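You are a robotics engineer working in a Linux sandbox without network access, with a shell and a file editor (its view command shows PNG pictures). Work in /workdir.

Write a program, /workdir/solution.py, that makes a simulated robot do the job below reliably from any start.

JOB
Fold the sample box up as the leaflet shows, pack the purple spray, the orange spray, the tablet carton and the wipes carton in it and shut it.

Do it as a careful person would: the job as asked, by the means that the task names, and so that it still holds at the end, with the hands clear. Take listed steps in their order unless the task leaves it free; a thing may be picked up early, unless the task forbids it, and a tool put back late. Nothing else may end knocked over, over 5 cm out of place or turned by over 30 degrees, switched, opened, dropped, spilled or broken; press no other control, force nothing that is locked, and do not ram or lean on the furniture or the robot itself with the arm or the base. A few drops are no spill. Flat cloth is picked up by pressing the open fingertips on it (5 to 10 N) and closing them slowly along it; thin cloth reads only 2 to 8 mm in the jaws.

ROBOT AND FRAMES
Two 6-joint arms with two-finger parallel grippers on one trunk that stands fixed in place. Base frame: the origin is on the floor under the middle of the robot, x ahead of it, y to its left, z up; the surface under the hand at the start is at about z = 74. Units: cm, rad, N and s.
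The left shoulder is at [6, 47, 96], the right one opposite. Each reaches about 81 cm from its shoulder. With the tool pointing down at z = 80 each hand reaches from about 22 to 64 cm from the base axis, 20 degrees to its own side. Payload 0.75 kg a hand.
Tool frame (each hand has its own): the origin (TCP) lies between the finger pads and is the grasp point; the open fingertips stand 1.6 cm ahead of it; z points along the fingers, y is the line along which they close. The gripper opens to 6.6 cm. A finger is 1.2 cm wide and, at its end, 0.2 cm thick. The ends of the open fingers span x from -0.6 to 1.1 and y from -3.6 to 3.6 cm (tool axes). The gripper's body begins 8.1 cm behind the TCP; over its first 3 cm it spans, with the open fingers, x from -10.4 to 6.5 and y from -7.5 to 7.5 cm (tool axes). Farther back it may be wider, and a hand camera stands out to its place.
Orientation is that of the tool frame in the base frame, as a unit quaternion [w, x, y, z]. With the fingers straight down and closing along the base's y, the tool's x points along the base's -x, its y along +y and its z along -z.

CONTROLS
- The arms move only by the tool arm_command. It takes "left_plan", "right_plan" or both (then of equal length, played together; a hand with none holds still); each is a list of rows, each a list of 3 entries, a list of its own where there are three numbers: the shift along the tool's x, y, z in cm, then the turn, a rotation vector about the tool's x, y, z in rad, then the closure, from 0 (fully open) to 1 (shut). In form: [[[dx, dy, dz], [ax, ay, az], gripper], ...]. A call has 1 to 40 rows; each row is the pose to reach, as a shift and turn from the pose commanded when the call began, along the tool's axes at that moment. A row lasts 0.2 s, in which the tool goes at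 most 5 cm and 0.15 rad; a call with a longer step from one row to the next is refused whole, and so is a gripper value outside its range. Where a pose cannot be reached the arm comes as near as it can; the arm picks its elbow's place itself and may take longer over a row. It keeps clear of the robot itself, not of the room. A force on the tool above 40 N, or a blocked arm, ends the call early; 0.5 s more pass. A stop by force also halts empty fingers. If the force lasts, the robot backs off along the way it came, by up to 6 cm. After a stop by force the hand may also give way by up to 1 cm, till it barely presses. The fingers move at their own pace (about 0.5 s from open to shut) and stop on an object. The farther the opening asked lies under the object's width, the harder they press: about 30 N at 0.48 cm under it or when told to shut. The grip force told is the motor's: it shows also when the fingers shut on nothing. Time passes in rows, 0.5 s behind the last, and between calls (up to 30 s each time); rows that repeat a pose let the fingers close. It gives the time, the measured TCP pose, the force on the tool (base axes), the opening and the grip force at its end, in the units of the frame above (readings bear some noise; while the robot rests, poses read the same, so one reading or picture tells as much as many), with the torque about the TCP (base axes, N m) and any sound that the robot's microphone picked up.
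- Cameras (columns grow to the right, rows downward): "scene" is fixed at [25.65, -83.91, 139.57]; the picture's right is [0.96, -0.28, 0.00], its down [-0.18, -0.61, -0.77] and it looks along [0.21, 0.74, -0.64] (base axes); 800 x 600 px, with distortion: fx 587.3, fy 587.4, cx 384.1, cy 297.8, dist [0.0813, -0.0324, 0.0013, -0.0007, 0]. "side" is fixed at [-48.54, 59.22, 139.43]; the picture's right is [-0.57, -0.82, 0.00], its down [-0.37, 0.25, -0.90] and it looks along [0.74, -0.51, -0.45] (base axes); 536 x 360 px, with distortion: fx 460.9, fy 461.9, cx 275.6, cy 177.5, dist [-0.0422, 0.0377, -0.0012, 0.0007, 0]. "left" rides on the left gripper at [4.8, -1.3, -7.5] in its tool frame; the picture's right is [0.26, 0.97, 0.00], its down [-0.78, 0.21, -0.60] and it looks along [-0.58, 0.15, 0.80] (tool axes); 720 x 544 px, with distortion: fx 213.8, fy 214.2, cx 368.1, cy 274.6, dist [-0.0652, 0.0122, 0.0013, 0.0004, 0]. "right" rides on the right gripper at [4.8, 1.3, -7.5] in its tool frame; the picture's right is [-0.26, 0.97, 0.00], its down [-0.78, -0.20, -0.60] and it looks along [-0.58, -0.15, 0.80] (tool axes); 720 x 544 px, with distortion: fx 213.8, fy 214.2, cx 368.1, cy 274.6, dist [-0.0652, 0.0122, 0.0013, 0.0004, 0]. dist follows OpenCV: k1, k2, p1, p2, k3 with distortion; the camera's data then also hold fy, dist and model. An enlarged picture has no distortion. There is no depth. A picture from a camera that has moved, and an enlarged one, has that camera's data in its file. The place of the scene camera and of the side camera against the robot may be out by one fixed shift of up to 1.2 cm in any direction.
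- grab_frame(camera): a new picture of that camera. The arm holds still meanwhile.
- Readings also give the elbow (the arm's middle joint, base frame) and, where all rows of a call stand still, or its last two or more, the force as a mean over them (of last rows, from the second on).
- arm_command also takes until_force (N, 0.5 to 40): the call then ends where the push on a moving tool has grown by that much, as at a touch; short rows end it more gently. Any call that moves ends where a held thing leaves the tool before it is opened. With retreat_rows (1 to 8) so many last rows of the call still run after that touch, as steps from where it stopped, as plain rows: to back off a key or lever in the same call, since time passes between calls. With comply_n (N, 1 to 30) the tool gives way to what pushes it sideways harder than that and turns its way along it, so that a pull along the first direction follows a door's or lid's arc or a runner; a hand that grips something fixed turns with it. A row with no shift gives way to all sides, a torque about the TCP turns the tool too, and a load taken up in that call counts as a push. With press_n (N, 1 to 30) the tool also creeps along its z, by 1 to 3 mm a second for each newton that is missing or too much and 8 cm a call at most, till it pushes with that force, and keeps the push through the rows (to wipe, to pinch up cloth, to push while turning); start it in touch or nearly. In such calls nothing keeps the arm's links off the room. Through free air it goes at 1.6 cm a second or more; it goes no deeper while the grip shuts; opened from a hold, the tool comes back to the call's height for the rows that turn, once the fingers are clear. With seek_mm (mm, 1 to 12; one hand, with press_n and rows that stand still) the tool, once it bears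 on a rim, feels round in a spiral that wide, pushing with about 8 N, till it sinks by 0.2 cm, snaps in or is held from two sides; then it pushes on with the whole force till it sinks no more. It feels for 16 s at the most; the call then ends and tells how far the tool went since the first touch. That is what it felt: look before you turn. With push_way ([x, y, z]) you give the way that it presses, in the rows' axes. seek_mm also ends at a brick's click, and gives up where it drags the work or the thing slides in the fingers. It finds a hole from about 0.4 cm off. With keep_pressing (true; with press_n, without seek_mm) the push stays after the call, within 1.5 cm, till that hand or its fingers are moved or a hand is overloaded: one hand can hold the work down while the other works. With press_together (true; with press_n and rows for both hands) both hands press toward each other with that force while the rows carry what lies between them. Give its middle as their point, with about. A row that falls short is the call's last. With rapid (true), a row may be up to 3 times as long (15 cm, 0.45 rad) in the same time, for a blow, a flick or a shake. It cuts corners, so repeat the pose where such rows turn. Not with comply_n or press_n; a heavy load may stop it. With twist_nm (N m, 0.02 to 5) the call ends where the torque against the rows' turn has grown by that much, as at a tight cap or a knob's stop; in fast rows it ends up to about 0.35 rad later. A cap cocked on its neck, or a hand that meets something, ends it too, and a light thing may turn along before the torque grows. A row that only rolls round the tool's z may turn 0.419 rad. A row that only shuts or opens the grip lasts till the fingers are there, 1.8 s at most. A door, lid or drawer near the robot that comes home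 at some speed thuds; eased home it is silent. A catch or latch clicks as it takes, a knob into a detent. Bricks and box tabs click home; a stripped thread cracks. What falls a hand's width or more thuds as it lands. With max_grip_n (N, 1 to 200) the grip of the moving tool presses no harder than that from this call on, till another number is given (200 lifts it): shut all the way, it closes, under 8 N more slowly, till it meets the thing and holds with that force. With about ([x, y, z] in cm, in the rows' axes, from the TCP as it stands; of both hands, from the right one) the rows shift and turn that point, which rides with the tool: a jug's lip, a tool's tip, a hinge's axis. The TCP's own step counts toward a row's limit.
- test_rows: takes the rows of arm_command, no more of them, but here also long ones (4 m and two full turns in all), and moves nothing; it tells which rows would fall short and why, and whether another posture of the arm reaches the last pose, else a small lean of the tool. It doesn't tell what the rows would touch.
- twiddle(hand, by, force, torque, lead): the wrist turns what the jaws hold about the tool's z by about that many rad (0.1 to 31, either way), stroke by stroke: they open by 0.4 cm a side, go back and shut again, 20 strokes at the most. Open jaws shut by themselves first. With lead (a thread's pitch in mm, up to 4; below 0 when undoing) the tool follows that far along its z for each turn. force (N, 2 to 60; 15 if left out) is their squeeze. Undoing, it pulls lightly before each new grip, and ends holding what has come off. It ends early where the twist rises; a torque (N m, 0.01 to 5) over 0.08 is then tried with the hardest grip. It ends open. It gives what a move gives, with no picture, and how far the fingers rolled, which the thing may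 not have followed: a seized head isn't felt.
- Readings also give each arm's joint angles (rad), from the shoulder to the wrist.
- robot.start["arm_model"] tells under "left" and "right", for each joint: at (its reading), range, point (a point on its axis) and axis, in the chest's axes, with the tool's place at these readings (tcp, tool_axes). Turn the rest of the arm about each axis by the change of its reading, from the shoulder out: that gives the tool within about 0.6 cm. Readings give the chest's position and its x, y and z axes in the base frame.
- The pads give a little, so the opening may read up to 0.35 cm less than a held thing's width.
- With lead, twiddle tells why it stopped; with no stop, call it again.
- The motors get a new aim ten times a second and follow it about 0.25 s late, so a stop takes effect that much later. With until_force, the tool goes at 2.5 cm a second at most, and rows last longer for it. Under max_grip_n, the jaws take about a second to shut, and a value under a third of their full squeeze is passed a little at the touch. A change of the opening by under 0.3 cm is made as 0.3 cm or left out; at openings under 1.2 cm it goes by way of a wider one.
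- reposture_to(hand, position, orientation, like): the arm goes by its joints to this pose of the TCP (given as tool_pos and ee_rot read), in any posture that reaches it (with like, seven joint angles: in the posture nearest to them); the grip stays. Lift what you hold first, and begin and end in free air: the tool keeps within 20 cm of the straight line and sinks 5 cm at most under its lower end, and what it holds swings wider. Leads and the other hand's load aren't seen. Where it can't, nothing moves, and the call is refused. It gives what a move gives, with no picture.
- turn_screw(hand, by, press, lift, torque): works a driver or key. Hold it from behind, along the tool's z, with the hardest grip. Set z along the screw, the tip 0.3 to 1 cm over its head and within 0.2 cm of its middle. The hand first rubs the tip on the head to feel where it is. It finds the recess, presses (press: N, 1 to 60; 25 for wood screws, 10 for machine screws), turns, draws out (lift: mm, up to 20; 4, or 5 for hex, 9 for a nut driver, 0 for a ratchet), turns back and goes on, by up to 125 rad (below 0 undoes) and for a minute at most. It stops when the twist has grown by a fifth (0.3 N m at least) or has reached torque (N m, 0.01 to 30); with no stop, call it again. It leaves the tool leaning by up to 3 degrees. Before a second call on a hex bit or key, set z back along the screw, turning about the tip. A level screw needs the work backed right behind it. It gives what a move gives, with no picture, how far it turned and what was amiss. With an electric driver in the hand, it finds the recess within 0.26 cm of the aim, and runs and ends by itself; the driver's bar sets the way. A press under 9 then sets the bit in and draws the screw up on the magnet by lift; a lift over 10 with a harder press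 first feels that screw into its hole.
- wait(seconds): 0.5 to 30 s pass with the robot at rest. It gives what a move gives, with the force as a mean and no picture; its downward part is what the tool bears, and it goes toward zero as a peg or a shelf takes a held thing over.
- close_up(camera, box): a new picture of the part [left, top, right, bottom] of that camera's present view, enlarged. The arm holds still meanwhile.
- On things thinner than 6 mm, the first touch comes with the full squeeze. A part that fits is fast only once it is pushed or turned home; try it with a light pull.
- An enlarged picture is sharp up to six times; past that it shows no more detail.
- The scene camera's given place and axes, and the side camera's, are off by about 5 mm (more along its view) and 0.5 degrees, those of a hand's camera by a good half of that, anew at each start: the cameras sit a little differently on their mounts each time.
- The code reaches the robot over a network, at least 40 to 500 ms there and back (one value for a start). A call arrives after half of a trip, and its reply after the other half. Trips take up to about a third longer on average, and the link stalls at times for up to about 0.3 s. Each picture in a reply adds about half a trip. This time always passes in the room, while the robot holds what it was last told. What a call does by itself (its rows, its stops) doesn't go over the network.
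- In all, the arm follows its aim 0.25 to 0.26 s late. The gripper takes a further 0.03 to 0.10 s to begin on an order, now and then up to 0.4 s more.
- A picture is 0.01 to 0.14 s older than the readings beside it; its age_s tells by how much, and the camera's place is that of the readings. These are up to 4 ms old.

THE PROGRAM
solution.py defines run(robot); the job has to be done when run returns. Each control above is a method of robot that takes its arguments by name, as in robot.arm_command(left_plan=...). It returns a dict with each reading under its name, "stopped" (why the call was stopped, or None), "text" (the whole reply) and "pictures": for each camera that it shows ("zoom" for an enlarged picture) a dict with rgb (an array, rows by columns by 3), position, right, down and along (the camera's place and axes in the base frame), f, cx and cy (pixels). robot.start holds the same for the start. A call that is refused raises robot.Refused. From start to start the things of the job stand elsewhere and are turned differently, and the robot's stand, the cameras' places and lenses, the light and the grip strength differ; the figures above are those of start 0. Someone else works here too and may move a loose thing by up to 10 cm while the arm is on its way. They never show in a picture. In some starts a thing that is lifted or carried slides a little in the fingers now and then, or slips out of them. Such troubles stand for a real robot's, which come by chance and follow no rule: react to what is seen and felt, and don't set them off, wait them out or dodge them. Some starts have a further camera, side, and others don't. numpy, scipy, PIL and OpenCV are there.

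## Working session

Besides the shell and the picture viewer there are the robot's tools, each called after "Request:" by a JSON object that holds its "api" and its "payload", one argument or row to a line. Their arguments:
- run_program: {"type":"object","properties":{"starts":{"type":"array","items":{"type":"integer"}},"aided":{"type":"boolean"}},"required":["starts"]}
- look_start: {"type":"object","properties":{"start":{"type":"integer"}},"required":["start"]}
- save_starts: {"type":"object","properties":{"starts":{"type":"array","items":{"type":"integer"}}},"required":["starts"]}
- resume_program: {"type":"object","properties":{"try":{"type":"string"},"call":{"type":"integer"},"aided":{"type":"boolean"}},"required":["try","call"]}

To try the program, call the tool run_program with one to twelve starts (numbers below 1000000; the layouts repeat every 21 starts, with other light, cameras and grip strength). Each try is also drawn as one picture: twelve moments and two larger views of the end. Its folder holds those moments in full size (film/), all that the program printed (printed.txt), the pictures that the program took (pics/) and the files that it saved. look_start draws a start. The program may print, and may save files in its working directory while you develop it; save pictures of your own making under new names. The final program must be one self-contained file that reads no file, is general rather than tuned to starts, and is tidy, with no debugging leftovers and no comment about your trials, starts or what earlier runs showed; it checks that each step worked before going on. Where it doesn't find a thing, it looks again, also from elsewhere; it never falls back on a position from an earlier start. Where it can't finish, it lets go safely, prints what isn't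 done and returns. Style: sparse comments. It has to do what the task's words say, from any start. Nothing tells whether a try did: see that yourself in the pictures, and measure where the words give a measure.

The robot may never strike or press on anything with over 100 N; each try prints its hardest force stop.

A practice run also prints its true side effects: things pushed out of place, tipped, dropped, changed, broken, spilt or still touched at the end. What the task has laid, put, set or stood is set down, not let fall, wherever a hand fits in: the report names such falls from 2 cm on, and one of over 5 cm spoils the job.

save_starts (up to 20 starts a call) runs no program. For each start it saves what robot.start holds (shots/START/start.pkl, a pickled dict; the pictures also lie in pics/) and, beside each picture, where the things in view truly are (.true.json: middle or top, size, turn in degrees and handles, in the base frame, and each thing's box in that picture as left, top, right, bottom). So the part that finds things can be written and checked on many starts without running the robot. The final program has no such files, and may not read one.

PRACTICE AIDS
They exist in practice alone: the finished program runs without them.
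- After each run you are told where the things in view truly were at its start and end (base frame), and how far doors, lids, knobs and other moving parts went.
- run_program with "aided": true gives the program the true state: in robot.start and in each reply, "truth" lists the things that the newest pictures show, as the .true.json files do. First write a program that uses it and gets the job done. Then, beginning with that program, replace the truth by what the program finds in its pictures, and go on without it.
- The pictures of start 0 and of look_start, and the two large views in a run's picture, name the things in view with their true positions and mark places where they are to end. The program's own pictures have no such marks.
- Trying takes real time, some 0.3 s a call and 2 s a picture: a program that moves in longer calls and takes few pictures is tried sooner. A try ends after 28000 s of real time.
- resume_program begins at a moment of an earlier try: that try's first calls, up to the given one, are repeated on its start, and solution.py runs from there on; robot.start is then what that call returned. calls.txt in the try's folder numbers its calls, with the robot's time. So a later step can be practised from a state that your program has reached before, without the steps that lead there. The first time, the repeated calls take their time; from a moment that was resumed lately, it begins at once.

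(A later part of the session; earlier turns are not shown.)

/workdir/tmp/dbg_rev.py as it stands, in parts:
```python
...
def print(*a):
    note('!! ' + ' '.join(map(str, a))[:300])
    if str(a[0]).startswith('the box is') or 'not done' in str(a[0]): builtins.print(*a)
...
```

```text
truly, parts that move: sample box right side turns from 90 (shut) to 0 (open) degrees: 0 at the start, 0 to 161 on the way, 89.3 at the end; sample box right front ear turns from 90 (shut) to 0 (open) degrees: -0 at the start, -78.1 to 171.8 on the way, 89.6 at the end; sample box right back ear turns from 90 (shut) to 0 (open) degrees: 0 at the start, -78.1 to 168.5 on the way, 89.5 at the end; sample box front wall turns from 90 (shut) to 0 (open) degrees: -0 at the start, -2.1 to 90.8 on the way, 89.4 at the end; sample box back wall turns from 90 (shut) to 0 (open) degrees: -0 at the start, -0.2 to 90.5 on the way, 89.3 at the end; sample box wall top turns from 90 (shut) to 0 (open) degrees: -0 at the start, -0 to 98.2 on the way, 83.8 at the end; sample box inner wall turns from 90 (shut) to 0 (open) degrees: 0 at the start, 0 to 111.8 on the way, 95.3 at the end; sample box right lid wing turns from 90 (shut) to 0 (open) degrees: 0 at the start, 0 to 166.1 on the way, 89.1 at the end
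stopped in row 15 (right hand): the force on the tool passed its limit at 40 N
stopped in row 25 (right hand): the force on the tool passed its limit at 40 N
the box is folded, packed and shut

start 150: the program ran to its end; ended at 2131 s after 1625 calls; force stops 2, the hardest at 40 N; side effects: none; picture: runs/135_start150/film.png
truly, at the start (base frame, cm): sample box middle [44.8, -18.3, 74.1], turned -178.0 degrees; purple spray middle [40.4, 10.7, 76.1], turned 85.0 degrees; sample box inside top [44.8, -18.4, 74.3], turned -178.0 degrees; orange spray middle [41.0, 17.0, 76.1], turned 85.0 degrees; tablet carton middle [56.7, 2.7, 75.1], turned 110.0 degrees; wipes carton middle [61.8, 14.6, 75.0], turned -139.0 degrees; sample box right side middle [32.7, -18.6, 74.1], turned to 0.0 degrees (shut 90.0, open 0.0); sample box right back ear middle [33.0, -29.1, 74.1], turned to 0.0 degrees (shut 90.0, open 0.0); sample box back wall middle [45.1, -28.8, 74.1], turned to -0.0 degrees (shut 90.0, open 0.0); sample box right front ear middle [32.4, -7.9, 74.1], turned to -0.0 degrees (shut 90.0, open 0.0); sample box front wall middle [44.5, -7.7, 74.1], turned to -0.0 degrees (shut 90.0, open 0.0); sample box wall top middle [44.4, -4.9, 74.1], turned to -0.0 degrees (shut 90.0, open 0.0); bottle rest middle [40.8, 13.8, 74.6], turned 85.0 degrees; sample box inner wall middle [44.3, -2.3, 74.1], turned to 0.0 degrees (shut 90.0, open 0.0); sample box left side middle [56.8, -17.9, 74.1], turned to 0.0 degrees (shut 90.0, open 0.0); sample box right lid wing middle [34.3, -39.5, 74.1], turned to 0.0 degrees (shut 90.0, open 0.0)
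truly, at the end (base frame, cm): sample box middle [34.6, -2.9, 74.1], turned 168.0 degrees; sample box back wall middle [33.0, -11.0, 76.6], turned to 87.6 degrees (shut 90.0, open 0.0); bottle rest middle [41.0, 14.3, 74.6], turned 85.0 degrees; sample box left back ear middle [39.9, -12.0, 76.6], turned to 89.4 degrees (shut 90.0, open 0.0); sample box wall top middle [36.2, 4.8, 79.0], turned to 89.4 degrees (shut 90.0, open 0.0); sample box front wall middle [36.3, 5.1, 76.6], turned to 89.5 degrees (shut 90.0, open 0.0); sample box lid middle [34.5, -3.6, 78.8], turned to 93.7 degrees (shut 90.0, open 0.0); sample box inner wall middle [36.2, 4.5, 76.6], turned to 91.2 degrees (shut 90.0, open 0.0); sample box lid flap middle [36.1, 4.1, 76.6], turned to 84.5 degrees (shut 90.0, open 0.0); sample box right lid wing middle [25.5, -1.4, 76.9], turned to 87.9 degrees (shut 90.0, open 0.0); sample box right side middle [25.2, -0.9, 76.6], turned to 89.4 degrees (shut 90.0, open 0.0); sample box left lid wing middle [43.6, -5.1, 76.9], turned to 89.4 degrees (shut 90.0, open 0.0); sample box left front ear middle [42.8, 3.5, 76.6], turned to 89.6 degrees (shut 90.0, open 0.0); sample box left side middle [44.1, -4.8, 76.6], turned to 89.4 degrees (shut 90.0, open 0.0)
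truly, parts that move: sample box right side turns from 90 (shut) to 0 (open) degrees: 0 at the start, 0 to 160.6 on the way, 89.4 at the end; sample box right back ear turns from 90 (shut) to 0 (open) degrees: 0 at the start, -76.7 to 172 on the way, 89.4 at the end; sample box back wall turns from 90 (shut) to 0 (open) degrees: -0 at the start, -0.6 to 90.5 on the way, 87.6 at the end; sample box right front ear turns from 90 (shut) to 0 (open) degrees: -0 at the start, -76.7 to 158.9 on the way, 89.6 at the end; sample box front wall turns from 90 (shut) to 0 (open) degrees: -0 at the start, -0 to 90.6 on the way, 89.5 at the end; sample box wall top turns from 90 (shut) to 0 (open) degrees: -0 at the start, -0 to 97.6 on the way, 89.4 at the end; sample box inner wall turns from 90 (shut) to 0 (open) degrees: 0 at the start, 0 to 112.6 on the way, 91.2 at the end; sample box left side turns from 90 (shut) to 0 (open) degrees: 0 at the start, 0 to 161 on the way, 89.4 at the end
stopped in row 15 (right hand): the force on the tool passed its limit at 40 N
stopped in row 17 (right hand): the force on the tool passed its limit at 40 N
a move would fall short: left hand would fall short: row 8, 9, 10 (row 8: the arm would meet the robot's body; short by 0.8 cm and 0.0 rad; another posture of the arm reaches the last pose)
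the wipes carton is not between the fingers
the box is folded, packed and shut

start 151: the program ran to its end; ended at 1690 s after 1496 calls; force stops 1, the hardest at 40 N; side effects: none; picture: runs/135_start151/film.png
truly, at the start (base frame, cm): sample box middle [45.1, -3.2, 74.1], turned 171.0 degrees; purple spray middle [39.0, 26.3, 76.1], turned -76.0 degrees; sample box inside top [45.0, -3.4, 74.3], turned 171.0 degrees; orange spray middle [40.5, 20.1, 76.1], turned -76.0 degrees; tablet carton middle [53.6, 25.3, 75.1], turned 130.0 degrees; wipes carton middle [66.6, 21.7, 75.0], turned -146.0 degrees; sample box right side middle [33.1, -1.4, 74.1], turned to 0.0 degrees (shut 90.0, open 0.0); bottle rest middle [39.7, 23.2, 74.6], turned -76.0 degrees; sample box right back ear middle [31.6, -11.8, 74.1], turned to 0.0 degrees (shut 90.0, open 0.0); sample box right front ear middle [34.7, 9.2, 74.1], turned to -0.0 degrees (shut 90.0, open 0.0); sample box back wall middle [43.5, -13.6, 74.1], turned to -0.0 degrees (shut 90.0, open 0.0); sample box front wall middle [46.6, 7.3, 74.1], turned to -0.0 degrees (shut 90.0, open 0.0); sample box inner wall middle [47.4, 12.6, 74.1], turned to 0.0 degrees (shut 90.0, open 0.0); sample box wall top middle [47.0, 10.0, 74.1], turned to -0.0 degrees (shut 90.0, open 0.0); sample box right lid wing middle [31.0, -22.2, 74.1], turned to 0.0 degrees (shut 90.0, open 0.0); sample box lid middle [42.0, -23.6, 74.1], turned to 0.0 degrees (shut 90.0, open 0.0)
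truly, at the end (base frame, cm): sample box middle [38.1, 3.8, 74.1], turned 179.0 degrees; bottle rest middle [39.6, 23.8, 74.6], turned -77.0 degrees; sample box right front ear middle [31.4, 11.7, 76.6], turned to 89.6 degrees (shut 90.0, open 0.0); sample box wall top middle [38.2, 11.6, 79.0], turned to 79.7 degrees (shut 90.0, open 0.0); sample box front wall middle [38.2, 11.9, 76.6], turned to 89.5 degrees (shut 90.0, open 0.0); sample box inner wall middle [38.1, 11.2, 76.7], turned to 99.3 degrees (shut 90.0, open 0.0); sample box lid flap middle [38.1, 10.8, 76.7], turned to 87.9 degrees (shut 90.0, open 0.0); sample box left front ear middle [44.9, 11.5, 76.6], turned to 89.6 degrees (shut 90.0, open 0.0); sample box right side middle [28.4, 3.9, 76.6], turned to 89.3 degrees (shut 90.0, open 0.0); sample box right back ear middle [31.0, -4.0, 76.6], turned to 89.5 degrees (shut 90.0, open 0.0); sample box right lid wing middle [28.8, 3.5, 76.9], turned to 89.1 degrees (shut 90.0, open 0.0); sample box back wall middle [38.0, -4.4, 76.6], turned to 89.1 degrees (shut 90.0, open 0.0); sample box lid middle [38.1, 3.2, 78.8], turned to 92.1 degrees (shut 90.0, open 0.0); folded teal t-shirt middle [52.6, -62.0, 76.9], turned -89.0 degrees; folded teal t-shirt middle [52.2, -61.8, 74.9], turned -91.0 degrees; sample box left lid wing middle [47.2, 3.4, 76.9], turned to 91.5 degrees (shut 90.0, open 0.0)
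truly, parts that move: sample box right side turns from 90 (shut) to 0 (open) degrees: 0 at the start, 0 to 161.5 on the way, 89.3 at the end; sample box right back ear turns from 90 (shut) to 0 (open) degrees: 0 at the start, -78.9 to 168.2 on the way, 89.5 at the end; sample box right front ear turns from 90 (shut) to 0 (open) degrees: -0 at the start, -78.9 to 166.1 on the way, 89.6 at the end; sample box back wall turns from 90 (shut) to 0 (open) degrees: -0 at the start, -1.6 to 90.5 on the way, 89.1 at the end; sample box front wall turns from 90 (shut) to 0 (open) degrees: -0 at the start, -0 to 90.7 on the way, 89.5 at the end; sample box inner wall turns from 90 (shut) to 0 (open) degrees: 0 at the start, 0 to 110.4 on the way, 99.3 at the end; sample box wall top turns from 90 (shut) to 0 (open) degrees: -0 at the start, -0 to 97.2 on the way, 79.7 at the end; sample box right lid wing turns from 90 (shut) to 0 (open) degrees: 0 at the start, 0 to 160.7 on the way, 89.1 at the end
stopped in row 3 (right hand): the force on the tool passed its limit at 40 N
the wipes carton is not between the fingers
the box is folded, packed and shut

start 152: the program ran to its end; ended at 2068 s after 1583 calls; force stops 1, the hardest at 40 N; side effects: none; picture: runs/135_start152/film.png
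truly, at the start (base frame, cm): sample box middle [46.2, -2.8, 74.1], turned -158.0 degrees; purple spray middle [41.0, 25.5, 76.1], turned -8.0 degrees; sample box inside top [46.3, -3.0, 74.3], turned -158.0 degrees; orange spray middle [47.3, 24.6, 76.1], turned -8.0 degrees; tablet carton middle [70.6, 25.1, 75.1], turned -24.0 degrees; wipes carton middle [60.8, 16.8, 75.0], turned -103.0 degrees; sample box right side middle [35.0, -7.4, 74.1], turned to 0.0 degrees (shut 90.0, open 0.0); sample box right back ear middle [39.1, -17.1, 74.1], turned to 0.0 degrees (shut 90.0, open 0.0); sample box right front ear middle [31.0, 2.5, 74.1], turned to -0.0 degrees (shut 90.0, open 0.0); bottle rest middle [44.1, 25.0, 74.6], turned -8.0 degrees; sample box back wall middle [50.2, -12.6, 74.1], turned to -0.0 degrees (shut 90.0, open 0.0); sample box inner wall middle [40.1, 12.0, 74.1], turned to 0.0 degrees (shut 90.0, open 0.0); sample box front wall middle [42.2, 6.9, 74.1], turned to -0.0 degrees (shut 90.0, open 0.0); sample box right lid wing middle [43.9, -26.4, 74.1], turned to 0.0 degrees (shut 90.0, open 0.0); sample box wall top middle [41.2, 9.5, 74.1], turned to -0.0 degrees (shut 90.0, open 0.0); sample box lid middle [54.0, -21.9, 74.1], turned to 0.0 degrees (shut 90.0, open 0.0)
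truly, at the end (base frame, cm): sample box middle [38.1, 4.1, 74.1], turned 179.0 degrees; sample box inside top [38.1, 3.9, 74.3], turned 179.0 degrees; orange spray middle [37.7, 2.3, 75.8], turned -95.0 degrees; tablet carton middle [43.1, 6.5, 75.4], turned 1.0 degrees; wipes carton middle [34.6, 6.4, 75.3], turned 179.0 degrees; bottle rest middle [43.9, 24.9, 74.6], turned -8.0 degrees; sample box right front ear middle [31.5, 12.0, 76.6], turned to 89.6 degrees (shut 90.0, open 0.0); sample box wall top middle [38.2, 11.9, 79.0], turned to 80.0 degrees (shut 90.0, open 0.0); sample box front wall middle [38.2, 12.2, 76.6], turned to 89.5 degrees (shut 90.0, open 0.0); sample box inner wall middle [38.2, 11.5, 76.7], turned to 99.0 degrees (shut 90.0, open 0.0); sample box lid flap middle [38.2, 11.1, 76.7], turned to 86.7 degrees (shut 90.0, open 0.0); sample box left front ear middle [45.0, 11.8, 76.6], turned to 89.6 degrees (shut 90.0, open 0.0); sample box right side middle [28.4, 4.2, 76.6], turned to 89.5 degrees (shut 90.0, open 0.0); sample box right lid wing middle [28.9, 3.8, 77.0], turned to 89.6 degrees (shut 90.0, open 0.0); sample box right back ear middle [31.0, -3.7, 76.6], turned to 89.4 degrees (shut 90.0, open 0.0); sample box lid middle [38.1, 3.4, 78.8], turned to 93.1 degrees (shut 90.0, open 0.0)
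truly, parts that move: sample box right side turns from 90 (shut) to 0 (open) degrees: 0 at the start, 0 to 161.7 on the way, 89.5 at the end; sample box right back ear turns from 90 (shut) to 0 (open) degrees: 0 at the start, -78.9 to 168.3 on the way, 89.4 at the end; sample box right front ear turns from 90 (shut) to 0 (open) degrees: -0 at the start, -78.9 to 171.2 on the way, 89.6 at the end; sample box back wall turns from 90 (shut) to 0 (open) degrees: -0 at the start, -0.3 to 90.5 on the way, 88 at the end; sample box inner wall turns from 90 (shut) to 0 (open) degrees: 0 at the start, 0 to 106.4 on the way, 99 at the end; sample box front wall turns from 90 (shut) to 0 (open) degrees: -0 at the start, -2.2 to 90.6 on the way, 89.5 at the end; sample box right lid wing turns from 90 (shut) to 0 (open) degrees: 0 at the start, 0 to 164.2 on the way, 89.6 at the end; sample box wall top turns from 90 (shut) to 0 (open) degrees: -0 at the start, -0 to 97.6 on the way, 80 at the end
stopped in row 16 (left hand): the force on the tool passed its limit at 40 N
the box is folded, packed and shut

start 154: the program ran to its end; ended at 1886 s after 1587 calls; force stops 2, the hardest at 40 N; side effects: none; picture: runs/135_start154/film.png
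truly, at the start (base frame, cm): sample box middle [42.3, -9.8, 74.1], turned -173.0 degrees; purple spray middle [33.7, 25.0, 76.1], turned -65.0 degrees; sample box inside top [42.3, -10.0, 74.3], turned -173.0 degrees; orange spray middle [36.3, 19.2, 76.1], turned -65.0 degrees; tablet carton middle [48.7, 27.0, 75.1], turned -71.0 degrees; wipes carton middle [53.9, 17.4, 75.0], turned -116.0 degrees; sample box right side middle [30.3, -11.2, 74.1], turned to 0.0 degrees (shut 90.0, open 0.0); sample box right front ear middle [29.1, -0.5, 74.1], turned to -0.0 degrees (shut 90.0, open 0.0); sample box front wall middle [41.1, 0.7, 74.1], turned to -0.0 degrees (shut 90.0, open 0.0); sample box wall top middle [40.8, 3.4, 74.1], turned to -0.0 degrees (shut 90.0, open 0.0); sample box inner wall middle [40.5, 6.1, 74.1], turned to 0.0 degrees (shut 90.0, open 0.0); sample box right back ear middle [31.6, -21.6, 74.1], turned to 0.0 degrees (shut 90.0, open 0.0); sample box back wall middle [43.5, -20.3, 74.1], turned to -0.0 degrees (shut 90.0, open 0.0); bottle rest middle [34.9, 22.1, 74.6], turned -65.0 degrees; sample box left side middle [54.3, -8.4, 74.1], turned to 0.0 degrees (shut 90.0, open 0.0); sample box left front ear middle [53.0, 2.3, 74.1], turned to -0.0 degrees (shut 90.0, open 0.0)
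truly, at the end (base frame, cm): sample box middle [30.9, 0.3, 74.1], turned 180.0 degrees; purple spray middle [30.9, -5.6, 75.8], turned 92.0 degrees; orange spray middle [30.6, -2.6, 75.8], turned -85.0 degrees; wipes carton middle [34.5, 2.4, 75.3], turned -90.0 degrees; bottle rest middle [34.6, 23.0, 74.6], turned -66.0 degrees; sample box wall top middle [30.9, 8.1, 79.0], turned to 80.0 degrees (shut 90.0, open 0.0); sample box front wall middle [30.9, 8.4, 76.6], turned to 89.5 degrees (shut 90.0, open 0.0); sample box inner wall middle [30.9, 7.7, 76.7], turned to 99.0 degrees (shut 90.0, open 0.0); sample box right back ear middle [23.9, -7.5, 76.6], turned to 90.4 degrees (shut 90.0, open 0.0); sample box back wall middle [30.9, -7.9, 76.6], turned to 88.9 degrees (shut 90.0, open 0.0); sample box lid flap middle [30.9, 7.3, 76.6], turned to 87.4 degrees (shut 90.0, open 0.0); sample box left back ear middle [37.8, -7.6, 76.6], turned to 89.5 degrees (shut 90.0, open 0.0); folded teal t-shirt middle [47.6, -62.0, 76.9], turned -89.0 degrees; folded teal t-shirt middle [47.2, -61.8, 74.9], turned -91.0 degrees; sample box lid middle [30.9, -0.3, 78.8], turned to 92.6 degrees (shut 90.0, open 0.0); sample box right side middle [21.2, 0.3, 76.6], turned to 89.6 degrees (shut 90.0, open 0.0)
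truly, parts that move: sample box right side turns from 90 (shut) to 0 (open) degrees: 0 at the start, 0 to 161.6 on the way, 89.6 at the end; sample box right front ear turns from 90 (shut) to 0 (open) degrees: -0 at the start, -78.9 to 166.5 on the way, 89.6 at the end; sample box front wall turns from 90 (shut) to 0 (open) degrees: -0 at the start, -1.5 to 90.6 on the way, 89.5 at the end; sample box wall top turns from 90 (shut) to 0 (open) degrees: -0 at the start, -0 to 97.8 on the way, 80 at the end; sample box inner wall turns from 90 (shut) to 0 (open) degrees: 0 at the start, 0 to 107.4 on the way, 99 at the end; sample box right back ear turns from 90 (shut) to 0 (open) degrees: 0 at the start, -78.9 to 172 on the way, 90.4 at the end; sample box back wall turns from 90 (shut) to 0 (open) degrees: -0 at the start, -0.5 to 90.5 on the way, 88.9 at the end; sample box left side turns from 90 (shut) to 0 (open) degrees: 0 at the start, 0 to 160 on the way, 89.4 at the end
stopped in row 22 (right hand): the force on the tool passed its limit at 40 N
stopped in row 24 (right hand): the force on the tool passed its limit at 40 N
the box is folded, packed and shut
```

```bash
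cd /workdir; cat tmp/ends.py; python3 tmp/ends.py 135
```

```text
import sys,glob,cv2,numpy as np
ims=[]
for d in sorted(glob.glob(f'runs/{sys.argv[1]}_start*')):
    f=sorted(glob.glob(d+'/film/*.png'))[-1]
    im=cv2.resize(cv2.imread(f),(400,290)); cv2.putText(im,d.split('/')[1],(5,18),0,0.6,(0,0,255),2); ims.append(im)
while len(ims)%4: ims.append(0*ims[0])
cv2.imwrite('tmp/ends.png',np.vstack([np.hstack(ims[i:i+4]) for i in range(0,len(ims),4)]))
```

View /workdir/tmp/ends.png

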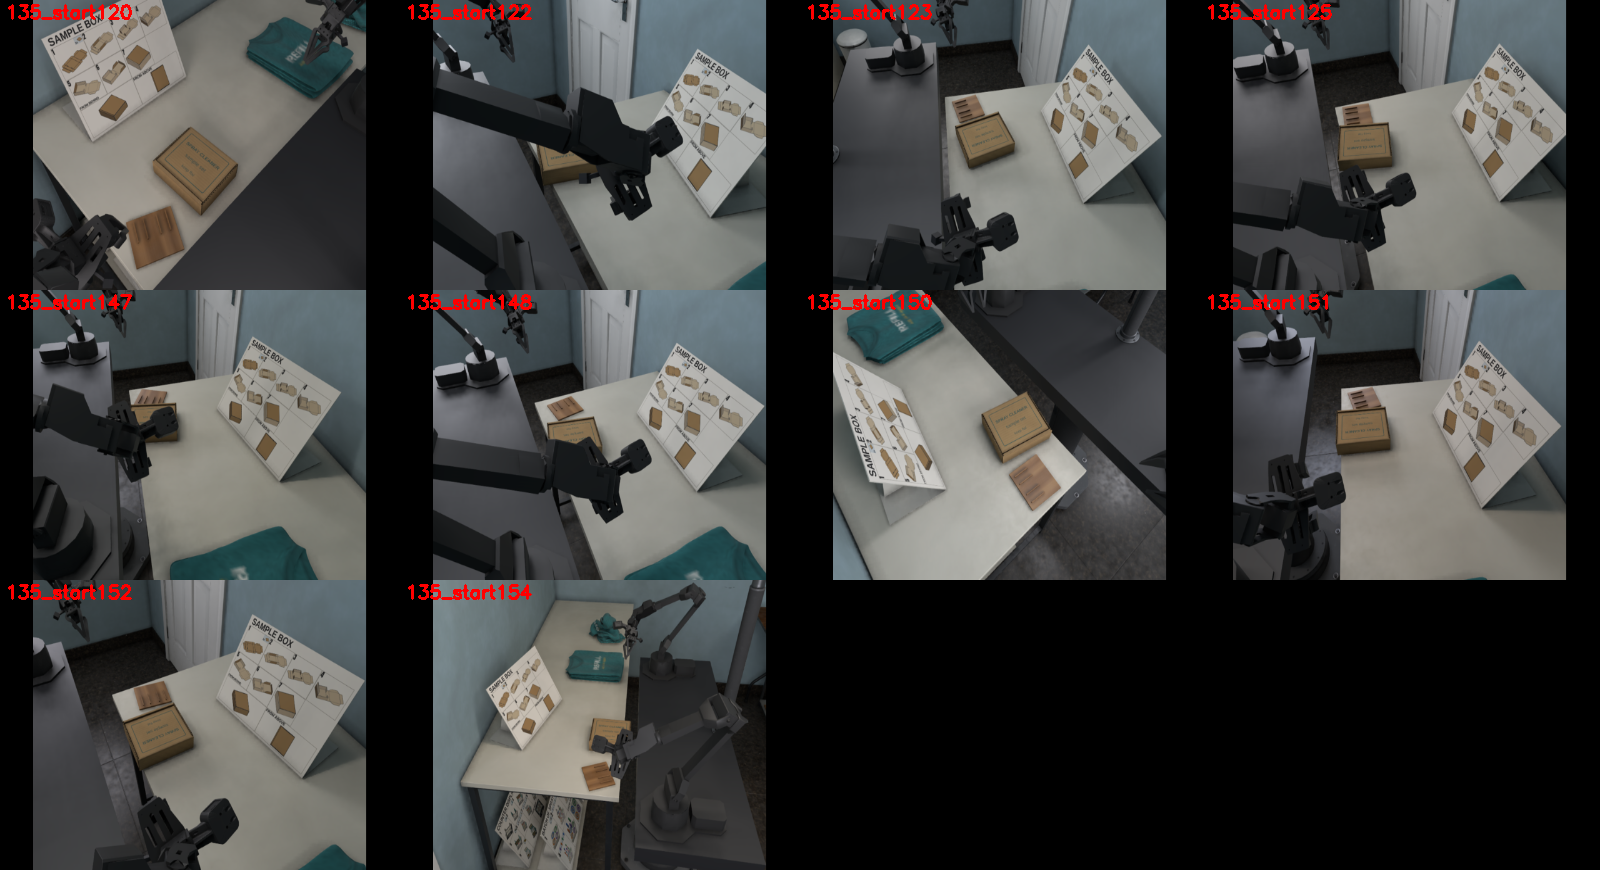

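```bash
cd /workdir; python3 - <<'E'
from PIL import Image
rows=[]
for n in (122,147,148,154):
    im=Image.open(f'runs/135_start{n}/film.png').convert('RGB'); print(im.size)
    rows.append(im.crop((0,int(im.size[1]*0.58),im.size[0],im.size[1])))
w,h=rows[0].size
W=Image.new('RGB',(2*w,2*h))
for i,r in enumerate(rows): W.paste(r,((i%2)*w,(i//2)*h))
W.thumbnail((2000,2000)); W.save('tmp/m.png')
E
```

```text
(1280, 1000)
(1280, 1000)
(1280, 1000)
(1280, 1000)
```

View /workdir/tmp/m.png

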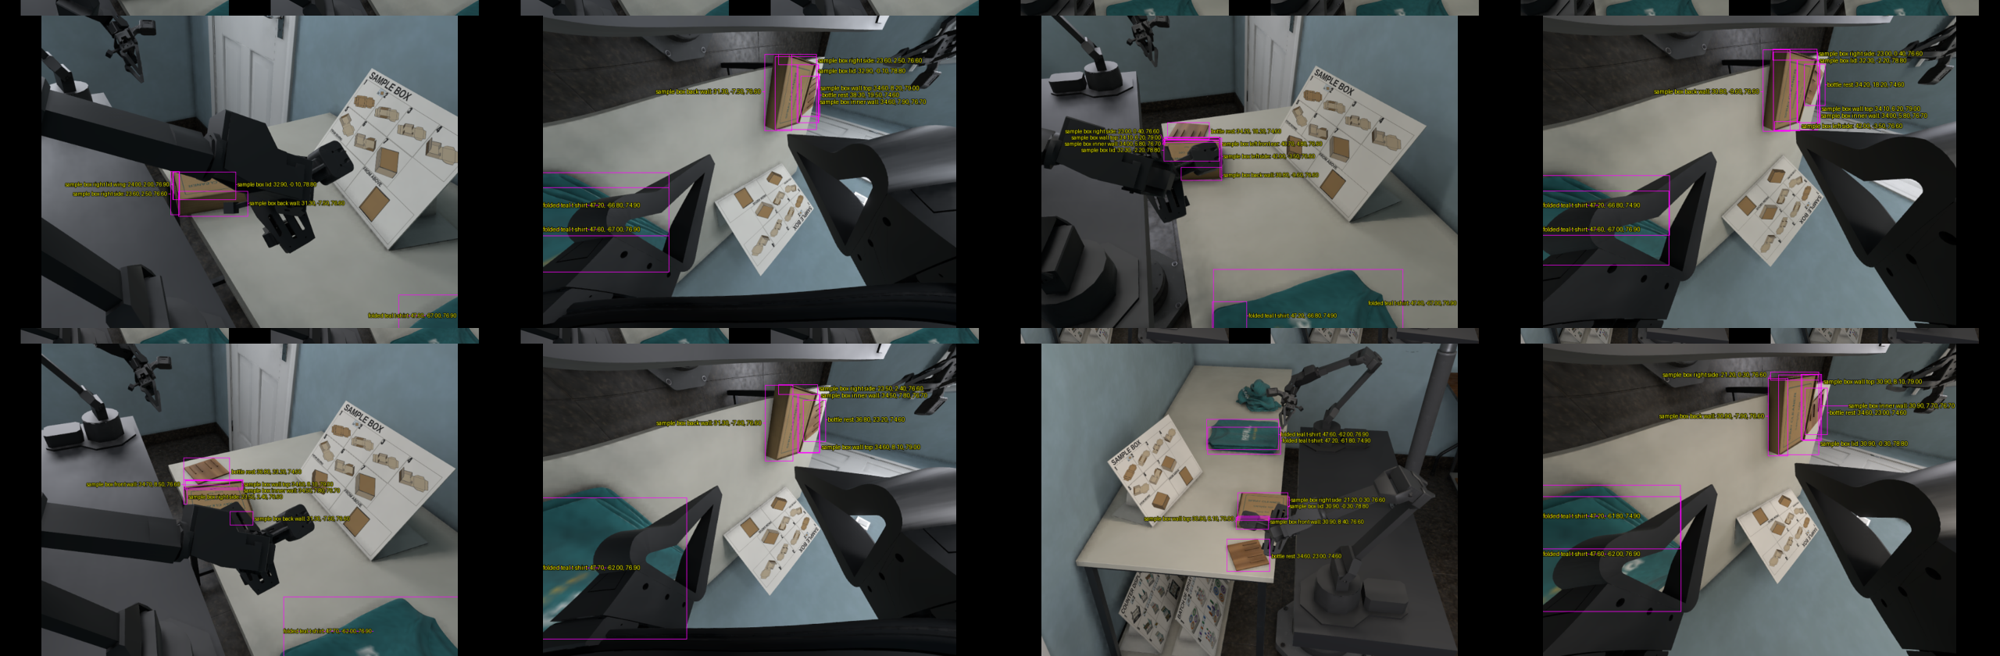

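Request:
{"api": "run_program", "payload": {
  "starts": [195,155,156,157,159,160,161,163,170,187]
}}

```text
start 195: the program ran to its end; ended at 2559 s after 1788 calls; force stops 0; side effects: none; picture: runs/136_start195/film.png
truly, at the start (base frame, cm): sample box middle [47.9, -7.4, 74.1], turned -165.0 degrees; purple spray middle [39.1, 17.7, 76.1], turned 92.0 degrees; sample box inside top [47.9, -7.5, 74.3], turned -165.0 degrees; orange spray middle [38.9, 24.1, 76.1], turned 92.0 degrees; tablet carton middle [71.8, 23.4, 75.1], turned 26.0 degrees; wipes carton middle [59.1, 24.7, 75.0], turned 72.0 degrees; sample box right front ear middle [33.4, -0.2, 74.1], turned to -0.0 degrees (shut 90.0, open 0.0); bottle rest middle [39.1, 20.9, 74.6], turned 92.0 degrees; sample box right side middle [36.3, -10.6, 74.1], turned to 0.0 degrees (shut 90.0, open 0.0); sample box front wall middle [45.1, 2.8, 74.1], turned to -0.0 degrees (shut 90.0, open 0.0); sample box wall top middle [44.4, 5.5, 74.1], turned to -0.0 degrees (shut 90.0, open 0.0); sample box inner wall middle [43.7, 8.1, 74.1], turned to 0.0 degrees (shut 90.0, open 0.0); sample box right back ear middle [39.1, -20.7, 74.1], turned to 0.0 degrees (shut 90.0, open 0.0); sample box back wall middle [50.7, -17.6, 74.1], turned to -0.0 degrees (shut 90.0, open 0.0); sample box left front ear middle [56.7, 6.2, 74.1], turned to -0.0 degrees (shut 90.0, open 0.0); sample box left side middle [59.5, -4.2, 74.1], turned to 0.0 degrees (shut 90.0, open 0.0)
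truly, at the end (base frame, cm): sample box middle [38.0, 2.4, 74.1], turned -180.0 degrees; bottle rest middle [39.7, 20.2, 74.6], turned 94.0 degrees; sample box right front ear middle [31.2, 10.2, 76.6], turned to 89.6 degrees (shut 90.0, open 0.0); sample box wall top middle [38.0, 10.3, 79.0], turned to 87.7 degrees (shut 90.0, open 0.0); sample box front wall middle [38.0, 10.6, 76.6], turned to 89.5 degrees (shut 90.0, open 0.0); sample box inner wall middle [38.0, 9.9, 76.6], turned to 92.8 degrees (shut 90.0, open 0.0); sample box lid flap middle [38.0, 9.5, 76.7], turned to 84.5 degrees (shut 90.0, open 0.0); sample box right back ear middle [31.1, -5.5, 76.6], turned to 89.5 degrees (shut 90.0, open 0.0); sample box left front ear middle [44.7, 10.3, 76.6], turned to 89.6 degrees (shut 90.0, open 0.0); sample box back wall middle [38.1, -5.9, 76.6], turned to 87.4 degrees (shut 90.0, open 0.0); sample box right side middle [28.4, 2.3, 76.6], turned to 89.4 degrees (shut 90.0, open 0.0); sample box right lid wing middle [28.8, 1.9, 76.9], turned to 89.6 degrees (shut 90.0, open 0.0); sample box lid middle [38.0, 1.7, 78.8], turned to 93.7 degrees (shut 90.0, open 0.0); sample box left back ear middle [45.1, -5.4, 76.6], turned to 89.4 degrees (shut 90.0, open 0.0); folded teal t-shirt middle [52.6, -62.0, 76.9], turned -89.0 degrees; folded teal t-shirt middle [52.2, -61.8, 74.9], turned -91.0 degrees
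truly, parts that move: sample box right front ear turns from 90 (shut) to 0 (open) degrees: -0 at the start, -78.9 to 164.6 on the way, 89.6 at the end; sample box right side turns from 90 (shut) to 0 (open) degrees: 0 at the start, 0 to 161.2 on the way, 89.4 at the end; sample box front wall turns from 90 (shut) to 0 (open) degrees: -0 at the start, -3.3 to 90.6 on the way, 89.5 at the end; sample box wall top turns from 90 (shut) to 0 (open) degrees: -0 at the start, -0 to 98.5 on the way, 87.7 at the end; sample box inner wall turns from 90 (shut) to 0 (open) degrees: 0 at the start, 0 to 108.8 on the way, 92.8 at the end; sample box right back ear turns from 90 (shut) to 0 (open) degrees: 0 at the start, -78.9 to 167.4 on the way, 89.5 at the end; sample box back wall turns from 90 (shut) to 0 (open) degrees: -0 at the start, -0.3 to 90.5 on the way, 87.4 at the end; sample box left front ear turns from 90 (shut) to 0 (open) degrees: -0 at the start, -78.1 to 172 on the way, 89.6 at the end
the tablet carton is not between the fingers
the tablet carton is not between the fingers
the box is folded, packed and shut

start 155: the program ran to its end; ended at 1663 s after 1535 calls; force stops 2, the hardest at 40 N; side effects: none; picture: runs/136_start155/film.png
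truly, at the start (base frame, cm): sample box middle [44.4, -7.2, 74.1], turned 161.0 degrees; purple spray middle [40.3, 26.4, 76.1], turned -87.0 degrees; sample box inside top [44.3, -7.4, 74.3], turned 161.0 degrees; orange spray middle [40.6, 20.0, 76.1], turned -87.0 degrees; tablet carton middle [56.6, 18.7, 75.1], turned -26.0 degrees; wipes carton middle [66.6, 26.8, 75.0], turned -105.0 degrees; bottle rest middle [40.4, 23.1, 74.6], turned -87.0 degrees; sample box right side middle [32.9, -3.4, 74.1], turned to 0.0 degrees (shut 90.0, open 0.0); sample box right back ear middle [29.6, -13.4, 74.1], turned to 0.0 degrees (shut 90.0, open 0.0); sample box back wall middle [41.0, -17.3, 74.1], turned to -0.0 degrees (shut 90.0, open 0.0); sample box right front ear middle [36.4, 6.8, 74.1], turned to -0.0 degrees (shut 90.0, open 0.0); sample box front wall middle [47.7, 2.8, 74.1], turned to -0.0 degrees (shut 90.0, open 0.0); sample box wall top middle [48.6, 5.4, 74.1], turned to -0.0 degrees (shut 90.0, open 0.0); sample box right lid wing middle [27.2, -23.6, 74.1], turned to 0.0 degrees (shut 90.0, open 0.0); sample box inner wall middle [49.5, 7.9, 74.1], turned to -0.0 degrees (shut 90.0, open 0.0); sample box lid middle [37.8, -26.8, 74.1], turned to 0.0 degrees (shut 90.0, open 0.0)
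truly, at the end (base frame, cm): sample box middle [35.1, 0.8, 74.1], turned 169.0 degrees; bottle rest middle [40.7, 23.7, 74.6], turned -87.0 degrees; sample box right front ear middle [29.9, 9.8, 76.6], turned to 89.6 degrees (shut 90.0, open 0.0); sample box wall top middle [36.6, 8.5, 79.0], turned to 79.3 degrees (shut 90.0, open 0.0); sample box front wall middle [36.6, 8.9, 76.6], turned to 89.5 degrees (shut 90.0, open 0.0); sample box inner wall middle [36.5, 8.2, 76.7], turned to 99.7 degrees (shut 90.0, open 0.0); sample box lid flap middle [36.4, 7.7, 76.6], turned to 85.6 degrees (shut 90.0, open 0.0); sample box back wall middle [33.5, -7.3, 76.6], turned to 87.5 degrees (shut 90.0, open 0.0); sample box right back ear middle [26.7, -5.5, 76.6], turned to 89.4 degrees (shut 90.0, open 0.0); sample box left back ear middle [40.4, -8.2, 76.6], turned to 89.5 degrees (shut 90.0, open 0.0); sample box left front ear middle [43.2, 7.2, 76.6], turned to 89.6 degrees (shut 90.0, open 0.0); sample box right side middle [25.6, 2.7, 76.6], turned to 89.6 degrees (shut 90.0, open 0.0); sample box right lid wing middle [25.9, 2.2, 76.9], turned to 90.2 degrees (shut 90.0, open 0.0); sample box lid middle [34.9, 0.1, 78.7], turned to 94.1 degrees (shut 90.0, open 0.0); folded teal t-shirt middle [52.6, -62.0, 76.9], turned -89.0 degrees; folded teal t-shirt middle [52.2, -61.8, 74.9], turned -91.0 degrees
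truly, parts that move: sample box right side turns from 90 (shut) to 0 (open) degrees: 0 at the start, 0 to 160.6 on the way, 89.6 at the end; sample box right back ear turns from 90 (shut) to 0 (open) degrees: 0 at the start, -77 to 169.2 on the way, 89.4 at the end; sample box back wall turns from 90 (shut) to 0 (open) degrees: -0 at the start, -0.2 to 90.5 on the way, 87.5 at the end; sample box right front ear turns from 90 (shut) to 0 (open) degrees: -0 at the start, -77 to 167.5 on the way, 89.6 at the end; sample box front wall turns from 90 (shut) to 0 (open) degrees: -0 at the start, -1.8 to 90.5 on the way, 89.5 at the end; sample box wall top turns from 90 (shut) to 0 (open) degrees: -0 at the start, -0 to 97.6 on the way, 79.3 at the end; sample box right lid wing turns from 90 (shut) to 0 (open) degrees: 0 at the start, 0 to 163.5 on the way, 90.2 at the end; sample box inner wall turns from 90 (shut) to 0 (open) degrees: -0 at the start, -0 to 112 on the way, 99.7 at the end
stopped in row 3 (right hand): the force on the tool passed its limit at 40 N
stopped in row 16 (right hand): the force on the tool passed its limit at 40 N
stopped in row 3 (left hand): the held thing left the tool
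the orange spray has slipped out of the fingers
the box is folded, packed and shut

start 156: the program ran to its end; ended at 1694 s after 1434 calls; force stops 3, the hardest at 40 N; side effects: none; picture: runs/136_start156/film.png
truly, at the start (base frame, cm): sample box middle [38.3, -9.0, 74.1], turned 176.0 degrees; purple spray middle [27.6, 26.2, 76.1], turned -92.0 degrees; sample box inside top [38.3, -9.1, 74.3], turned 176.0 degrees; orange spray middle [27.4, 19.8, 76.1], turned -92.0 degrees; tablet carton middle [50.4, 14.0, 75.1], turned 4.0 degrees; wipes carton middle [51.7, 25.1, 75.0], turned 37.0 degrees; bottle rest middle [27.4, 22.9, 74.6], turned -92.0 degrees; sample box inner wall middle [39.4, 7.0, 74.1], turned to 0.0 degrees (shut 90.0, open 0.0); sample box right side middle [26.3, -8.1, 74.1], turned to 0.0 degrees (shut 90.0, open 0.0); sample box wall top middle [39.2, 4.3, 74.1], turned to -0.0 degrees (shut 90.0, open 0.0); sample box back wall middle [37.6, -19.5, 74.1], turned to -0.0 degrees (shut 90.0, open 0.0); sample box front wall middle [39.0, 1.6, 74.1], turned to -0.0 degrees (shut 90.0, open 0.0); sample box right back ear middle [25.6, -18.6, 74.1], turned to 0.0 degrees (shut 90.0, open 0.0); sample box right front ear middle [27.0, 2.6, 74.1], turned to -0.0 degrees (shut 90.0, open 0.0); sample box left side middle [50.3, -9.8, 74.1], turned to 0.0 degrees (shut 90.0, open 0.0); sample box left back ear middle [49.6, -20.3, 74.1], turned to 0.0 degrees (shut 90.0, open 0.0)
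truly, at the end (base frame, cm): sample box middle [30.8, 0.7, 74.1], turned -179.0 degrees; bottle rest middle [27.6, 23.9, 74.6], turned -93.0 degrees; sample box wall top middle [30.7, 8.6, 79.0], turned to 85.0 degrees (shut 90.0, open 0.0); sample box right front ear middle [24.0, 8.4, 76.6], turned to 89.6 degrees (shut 90.0, open 0.0); sample box front wall middle [30.7, 8.9, 76.6], turned to 89.4 degrees (shut 90.0, open 0.0); sample box inner wall middle [30.7, 8.2, 76.7], turned to 94.1 degrees (shut 90.0, open 0.0); sample box right back ear middle [24.0, -7.2, 76.6], turned to 89.8 degrees (shut 90.0, open 0.0); sample box back wall middle [31.0, -7.5, 76.6], turned to 89.0 degrees (shut 90.0, open 0.0); sample box lid flap middle [30.7, 7.8, 76.7], turned to 87.8 degrees (shut 90.0, open 0.0); folded teal t-shirt middle [42.6, -62.0, 76.9], turned -89.0 degrees; folded teal t-shirt middle [42.2, -61.8, 74.9], turned -91.0 degrees; sample box lid middle [30.8, 0.1, 78.8], turned to 92.2 degrees (shut 90.0, open 0.0); sample box right side middle [21.2, 0.6, 76.6], turned to 89.3 degrees (shut 90.0, open 0.0); sample box right lid wing middle [21.6, 0.3, 76.9], turned to 87.7 degrees (shut 90.0, open 0.0); sample box left lid wing middle [40.0, 0.5, 76.9], turned to 92.5 degrees (shut 90.0, open 0.0); sample box left side middle [40.5, 0.9, 76.6], turned to 89.3 degrees (shut 90.0, open 0.0)
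truly, parts that move: sample box inner wall turns from 90 (shut) to 0 (open) degrees: 0 at the start, 0 to 110.1 on the way, 94.1 at the end; sample box right side turns from 90 (shut) to 0 (open) degrees: 0 at the start, 0 to 153.4 on the way, 89.3 at the end; sample box wall top turns from 90 (shut) to 0 (open) degrees: -0 at the start, -0 to 97.5 on the way, 85 at the end; sample box back wall turns from 90 (shut) to 0 (open) degrees: -0 at the start, -0.5 to 90.5 on the way, 89 at the end; sample box front wall turns from 90 (shut) to 0 (open) degrees: -0 at the start, -2.9 to 90.6 on the way, 89.4 at the end; sample box right back ear turns from 90 (shut) to 0 (open) degrees: 0 at the start, -54.2 to 172 on the way, 89.8 at the end; sample box right front ear turns from 90 (shut) to 0 (open) degrees: -0 at the start, -54.3 to 166.1 on the way, 89.6 at the end; sample box left side turns from 90 (shut) to 0 (open) degrees: 0 at the start, 0 to 160.6 on the way, 89.3 at the end
stopped in row 23 (right hand): the force on the tool passed its limit at 40 N
stopped in row 19 (right hand): the force on the tool passed its limit at 40 N
stopped in row 18 (right hand): the force on the tool passed its limit at 40 N
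the box is folded, packed and shut

start 157: the program ran to its end; ended at 2214 s after 1562 calls; force stops 1, the hardest at 40 N; side effects: none; picture: runs/136_start157/film.png
truly, at the start (base frame, cm): sample box middle [43.9, -9.6, 74.1], turned -155.0 degrees; purple spray middle [37.1, 20.3, 76.1], turned -131.0 degrees; sample box inside top [43.9, -9.8, 74.3], turned -155.0 degrees; orange spray middle [32.9, 15.5, 76.1], turned -131.0 degrees; tablet carton middle [48.6, 20.0, 75.1], turned -77.0 degrees; wipes carton middle [62.6, 18.4, 75.0], turned -163.0 degrees; bottle rest middle [34.9, 18.0, 74.6], turned -131.0 degrees; sample box right front ear middle [28.4, -5.1, 74.1], turned to -0.0 degrees (shut 90.0, open 0.0); sample box right side middle [33.0, -14.8, 74.1], turned to 0.0 degrees (shut 90.0, open 0.0); sample box front wall middle [39.3, -0.1, 74.1], turned to -0.0 degrees (shut 90.0, open 0.0); sample box wall top middle [38.1, 2.4, 74.1], turned to -0.0 degrees (shut 90.0, open 0.0); sample box inner wall middle [37.0, 4.8, 74.1], turned to 0.0 degrees (shut 90.0, open 0.0); sample box left front ear middle [50.1, 5.2, 74.1], turned to -0.0 degrees (shut 90.0, open 0.0); sample box right back ear middle [37.5, -24.3, 74.1], turned to 0.0 degrees (shut 90.0, open 0.0); sample box back wall middle [48.4, -19.2, 74.1], turned to -0.0 degrees (shut 90.0, open 0.0); sample box left side middle [54.8, -4.5, 74.1], turned to 0.0 degrees (shut 90.0, open 0.0)
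truly, at the end (base frame, cm): sample box middle [32.2, -2.6, 74.1], turned 168.0 degrees; bottle rest middle [35.3, 18.1, 74.6], turned -131.0 degrees; sample box back wall middle [30.5, -10.7, 76.6], turned to 87.9 degrees (shut 90.0, open 0.0); sample box right back ear middle [23.8, -8.7, 76.6], turned to 91.2 degrees (shut 90.0, open 0.0); sample box right front ear middle [27.3, 6.5, 76.6], turned to 89.6 degrees (shut 90.0, open 0.0); sample box wall top middle [33.9, 5.1, 79.0], turned to 80.4 degrees (shut 90.0, open 0.0); sample box front wall middle [34.0, 5.4, 76.6], turned to 89.5 degrees (shut 90.0, open 0.0); sample box lid middle [32.1, -3.3, 78.8], turned to 93.2 degrees (shut 90.0, open 0.0); sample box inner wall middle [33.8, 4.7, 76.7], turned to 98.7 degrees (shut 90.0, open 0.0); sample box lid flap middle [33.7, 4.3, 76.7], turned to 86.6 degrees (shut 90.0, open 0.0); sample box left lid wing middle [41.2, -5.0, 76.9], turned to 89.0 degrees (shut 90.0, open 0.0); sample box right lid wing middle [23.2, -1.0, 76.9], turned to 90.0 degrees (shut 90.0, open 0.0); sample box left side middle [41.7, -4.7, 76.6], turned to 89.4 degrees (shut 90.0, open 0.0); sample box right side middle [22.8, -0.6, 76.6], turned to 89.4 degrees (shut 90.0, open 0.0); sample box left front ear middle [40.5, 3.6, 76.6], turned to 89.6 degrees (shut 90.0, open 0.0); folded teal t-shirt middle [47.7, -67.0, 76.9], turned -89.0 degrees
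truly, parts that move: sample box right front ear turns from 90 (shut) to 0 (open) degrees: -0 at the start, -76.2 to 167.7 on the way, 89.6 at the end; sample box right side turns from 90 (shut) to 0 (open) degrees: 0 at the start, 0 to 160.4 on the way, 89.4 at the end; sample box front wall turns from 90 (shut) to 0 (open) degrees: -0 at the start, -3.3 to 90.6 on the way, 89.5 at the end; sample box wall top turns from 90 (shut) to 0 (open) degrees: -0 at the start, -0.1 to 97.5 on the way, 80.4 at the end; sample box inner wall turns from 90 (shut) to 0 (open) degrees: 0 at the start, 0 to 110.1 on the way, 98.7 at the end; sample box left front ear turns from 90 (shut) to 0 (open) degrees: -0 at the start, -75 to 172 on the way, 89.6 at the end; sample box right back ear turns from 90 (shut) to 0 (open) degrees: 0 at the start, -76.2 to 172 on the way, 91.2 at the end; sample box back wall turns from 90 (shut) to 0 (open) degrees: -0 at the start, -0.4 to 90.5 on the way, 87.9 at the end
stopped in row 4 (right hand): the force on the tool passed its limit at 40 N
the box is folded, packed and shut

start 159: the program ran to its end; ended at 2003 s after 1585 calls; force stops 2, the hardest at 40 N; side effects: none; picture: runs/136_start159/film.png
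truly, at the start (base frame, cm): sample box middle [43.3, -13.0, 74.1], turned -166.0 degrees; purple spray middle [35.7, 20.6, 76.1], turned -85.0 degrees; sample box inside top [43.3, -13.2, 74.3], turned -166.0 degrees; orange spray middle [36.3, 14.2, 76.1], turned -85.0 degrees; tablet carton middle [55.4, 9.2, 75.1], turned 5.0 degrees; wipes carton middle [59.6, 18.4, 75.0], turned -99.0 degrees; bottle rest middle [35.9, 17.4, 74.6], turned -85.0 degrees; sample box right side middle [31.6, -15.9, 74.1], turned to 0.0 degrees (shut 90.0, open 0.0); sample box right front ear middle [29.1, -5.5, 74.1], turned to -0.0 degrees (shut 90.0, open 0.0); sample box inner wall middle [39.5, 2.5, 74.1], turned to 0.0 degrees (shut 90.0, open 0.0); sample box right back ear middle [34.1, -26.1, 74.1], turned to 0.0 degrees (shut 90.0, open 0.0); sample box wall top middle [40.2, -0.1, 74.1], turned to -0.0 degrees (shut 90.0, open 0.0); sample box front wall middle [40.8, -2.8, 74.1], turned to -0.0 degrees (shut 90.0, open 0.0); sample box back wall middle [45.8, -23.3, 74.1], turned to -0.0 degrees (shut 90.0, open 0.0); sample box left front ear middle [52.5, 0.2, 74.1], turned to -0.0 degrees (shut 90.0, open 0.0); sample box right lid wing middle [37.5, -36.0, 74.1], turned to 0.0 degrees (shut 90.0, open 0.0)
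truly, at the end (base frame, cm): sample box middle [32.9, -2.5, 74.1], turned 168.0 degrees; bottle rest middle [36.1, 17.9, 74.6], turned -87.0 degrees; sample box back wall middle [31.2, -10.6, 76.6], turned to 87.4 degrees (shut 90.0, open 0.0); sample box right front ear middle [27.8, 6.5, 76.6], turned to 89.6 degrees (shut 90.0, open 0.0); sample box wall top middle [34.4, 5.2, 79.0], turned to 87.2 degrees (shut 90.0, open 0.0); sample box lid middle [32.7, -3.2, 78.8], turned to 93.8 degrees (shut 90.0, open 0.0); sample box front wall middle [34.5, 5.5, 76.6], turned to 89.4 degrees (shut 90.0, open 0.0); sample box inner wall middle [34.4, 4.8, 76.6], turned to 92.0 degrees (shut 90.0, open 0.0); sample box lid flap middle [34.3, 4.3, 76.6], turned to 85.9 degrees (shut 90.0, open 0.0); sample box right lid wing middle [23.8, -1.1, 76.9], turned to 90.4 degrees (shut 90.0, open 0.0); sample box left lid wing middle [41.8, -4.8, 76.9], turned to 90.0 degrees (shut 90.0, open 0.0); sample box right side middle [23.4, -0.6, 76.6], turned to 89.8 degrees (shut 90.0, open 0.0); sample box left side middle [42.3, -4.5, 76.6], turned to 89.4 degrees (shut 90.0, open 0.0); folded teal t-shirt middle [47.6, -67.0, 76.9], turned -89.0 degrees; folded teal t-shirt middle [47.2, -66.8, 74.9], turned -91.0 degrees
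truly, parts that move: sample box right side turns from 90 (shut) to 0 (open) degrees: 0 at the start, 0 to 161 on the way, 89.8 at the end; sample box right front ear turns from 90 (shut) to 0 (open) degrees: -0 at the start, -78 to 168.1 on the way, 89.6 at the end; sample box inner wall turns from 90 (shut) to 0 (open) degrees: 0 at the start, 0 to 109.5 on the way, 92 at the end; sample box right back ear turns from 90 (shut) to 0 (open) degrees: 0 at the start, -78 to 172 on the way, 89.4 at the end; sample box wall top turns from 90 (shut) to 0 (open) degrees: -0 at the start, -0.2 to 97.6 on the way, 87.2 at the end; sample box front wall turns from 90 (shut) to 0 (open) degrees: -0 at the start, -3.2 to 90.6 on the way, 89.4 at the end; sample box back wall turns from 90 (shut) to 0 (open) degrees: -0 at the start, -0.9 to 90.5 on the way, 87.4 at the end; sample box left front ear turns from 90 (shut) to 0 (open) degrees: -0 at the start, -76.7 to 172 on the way, 89.6 at the end
stopped in row 23 (right hand): the force on the tool passed its limit at 40 N
stopped in row 15 (right hand): the force on the tool passed its limit at 40 N
the box is folded, packed and shut

start 160: the program ran to its end; ended at 1632 s after 1392 calls; force stops 0; side effects: none; picture: runs/136_start160/film.png
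truly, at the start (base frame, cm): sample box middle [43.4, -9.1, 74.1], turned 153.0 degrees; purple spray middle [37.7, 17.4, 76.1], turned 176.0 degrees; sample box inside top [43.4, -9.3, 74.3], turned 153.0 degrees; orange spray middle [31.3, 17.9, 76.1], turned 176.0 degrees; tablet carton middle [47.1, 15.8, 75.1], turned -169.0 degrees; wipes carton middle [61.3, 20.8, 75.0], turned -109.0 degrees; sample box right side middle [32.6, -3.7, 74.1], turned to 0.0 degrees (shut 90.0, open 0.0); sample box right back ear middle [28.0, -13.1, 74.1], turned to 0.0 degrees (shut 90.0, open 0.0); sample box back wall middle [38.7, -18.6, 74.1], turned to -0.0 degrees (shut 90.0, open 0.0); sample box right front ear middle [37.5, 5.9, 74.1], turned to -0.0 degrees (shut 90.0, open 0.0); sample box front wall middle [48.2, 0.4, 74.1], turned to -0.0 degrees (shut 90.0, open 0.0); sample box wall top middle [49.4, 2.8, 74.1], turned to -0.0 degrees (shut 90.0, open 0.0); sample box right lid wing middle [24.2, -22.9, 74.1], turned to 0.0 degrees (shut 90.0, open 0.0); sample box lid middle [34.2, -27.6, 74.1], turned to 0.0 degrees (shut 90.0, open 0.0); sample box inner wall middle [50.6, 5.2, 74.1], turned to 0.0 degrees (shut 90.0, open 0.0); sample box left side middle [54.2, -14.5, 74.1], turned to 0.0 degrees (shut 90.0, open 0.0)
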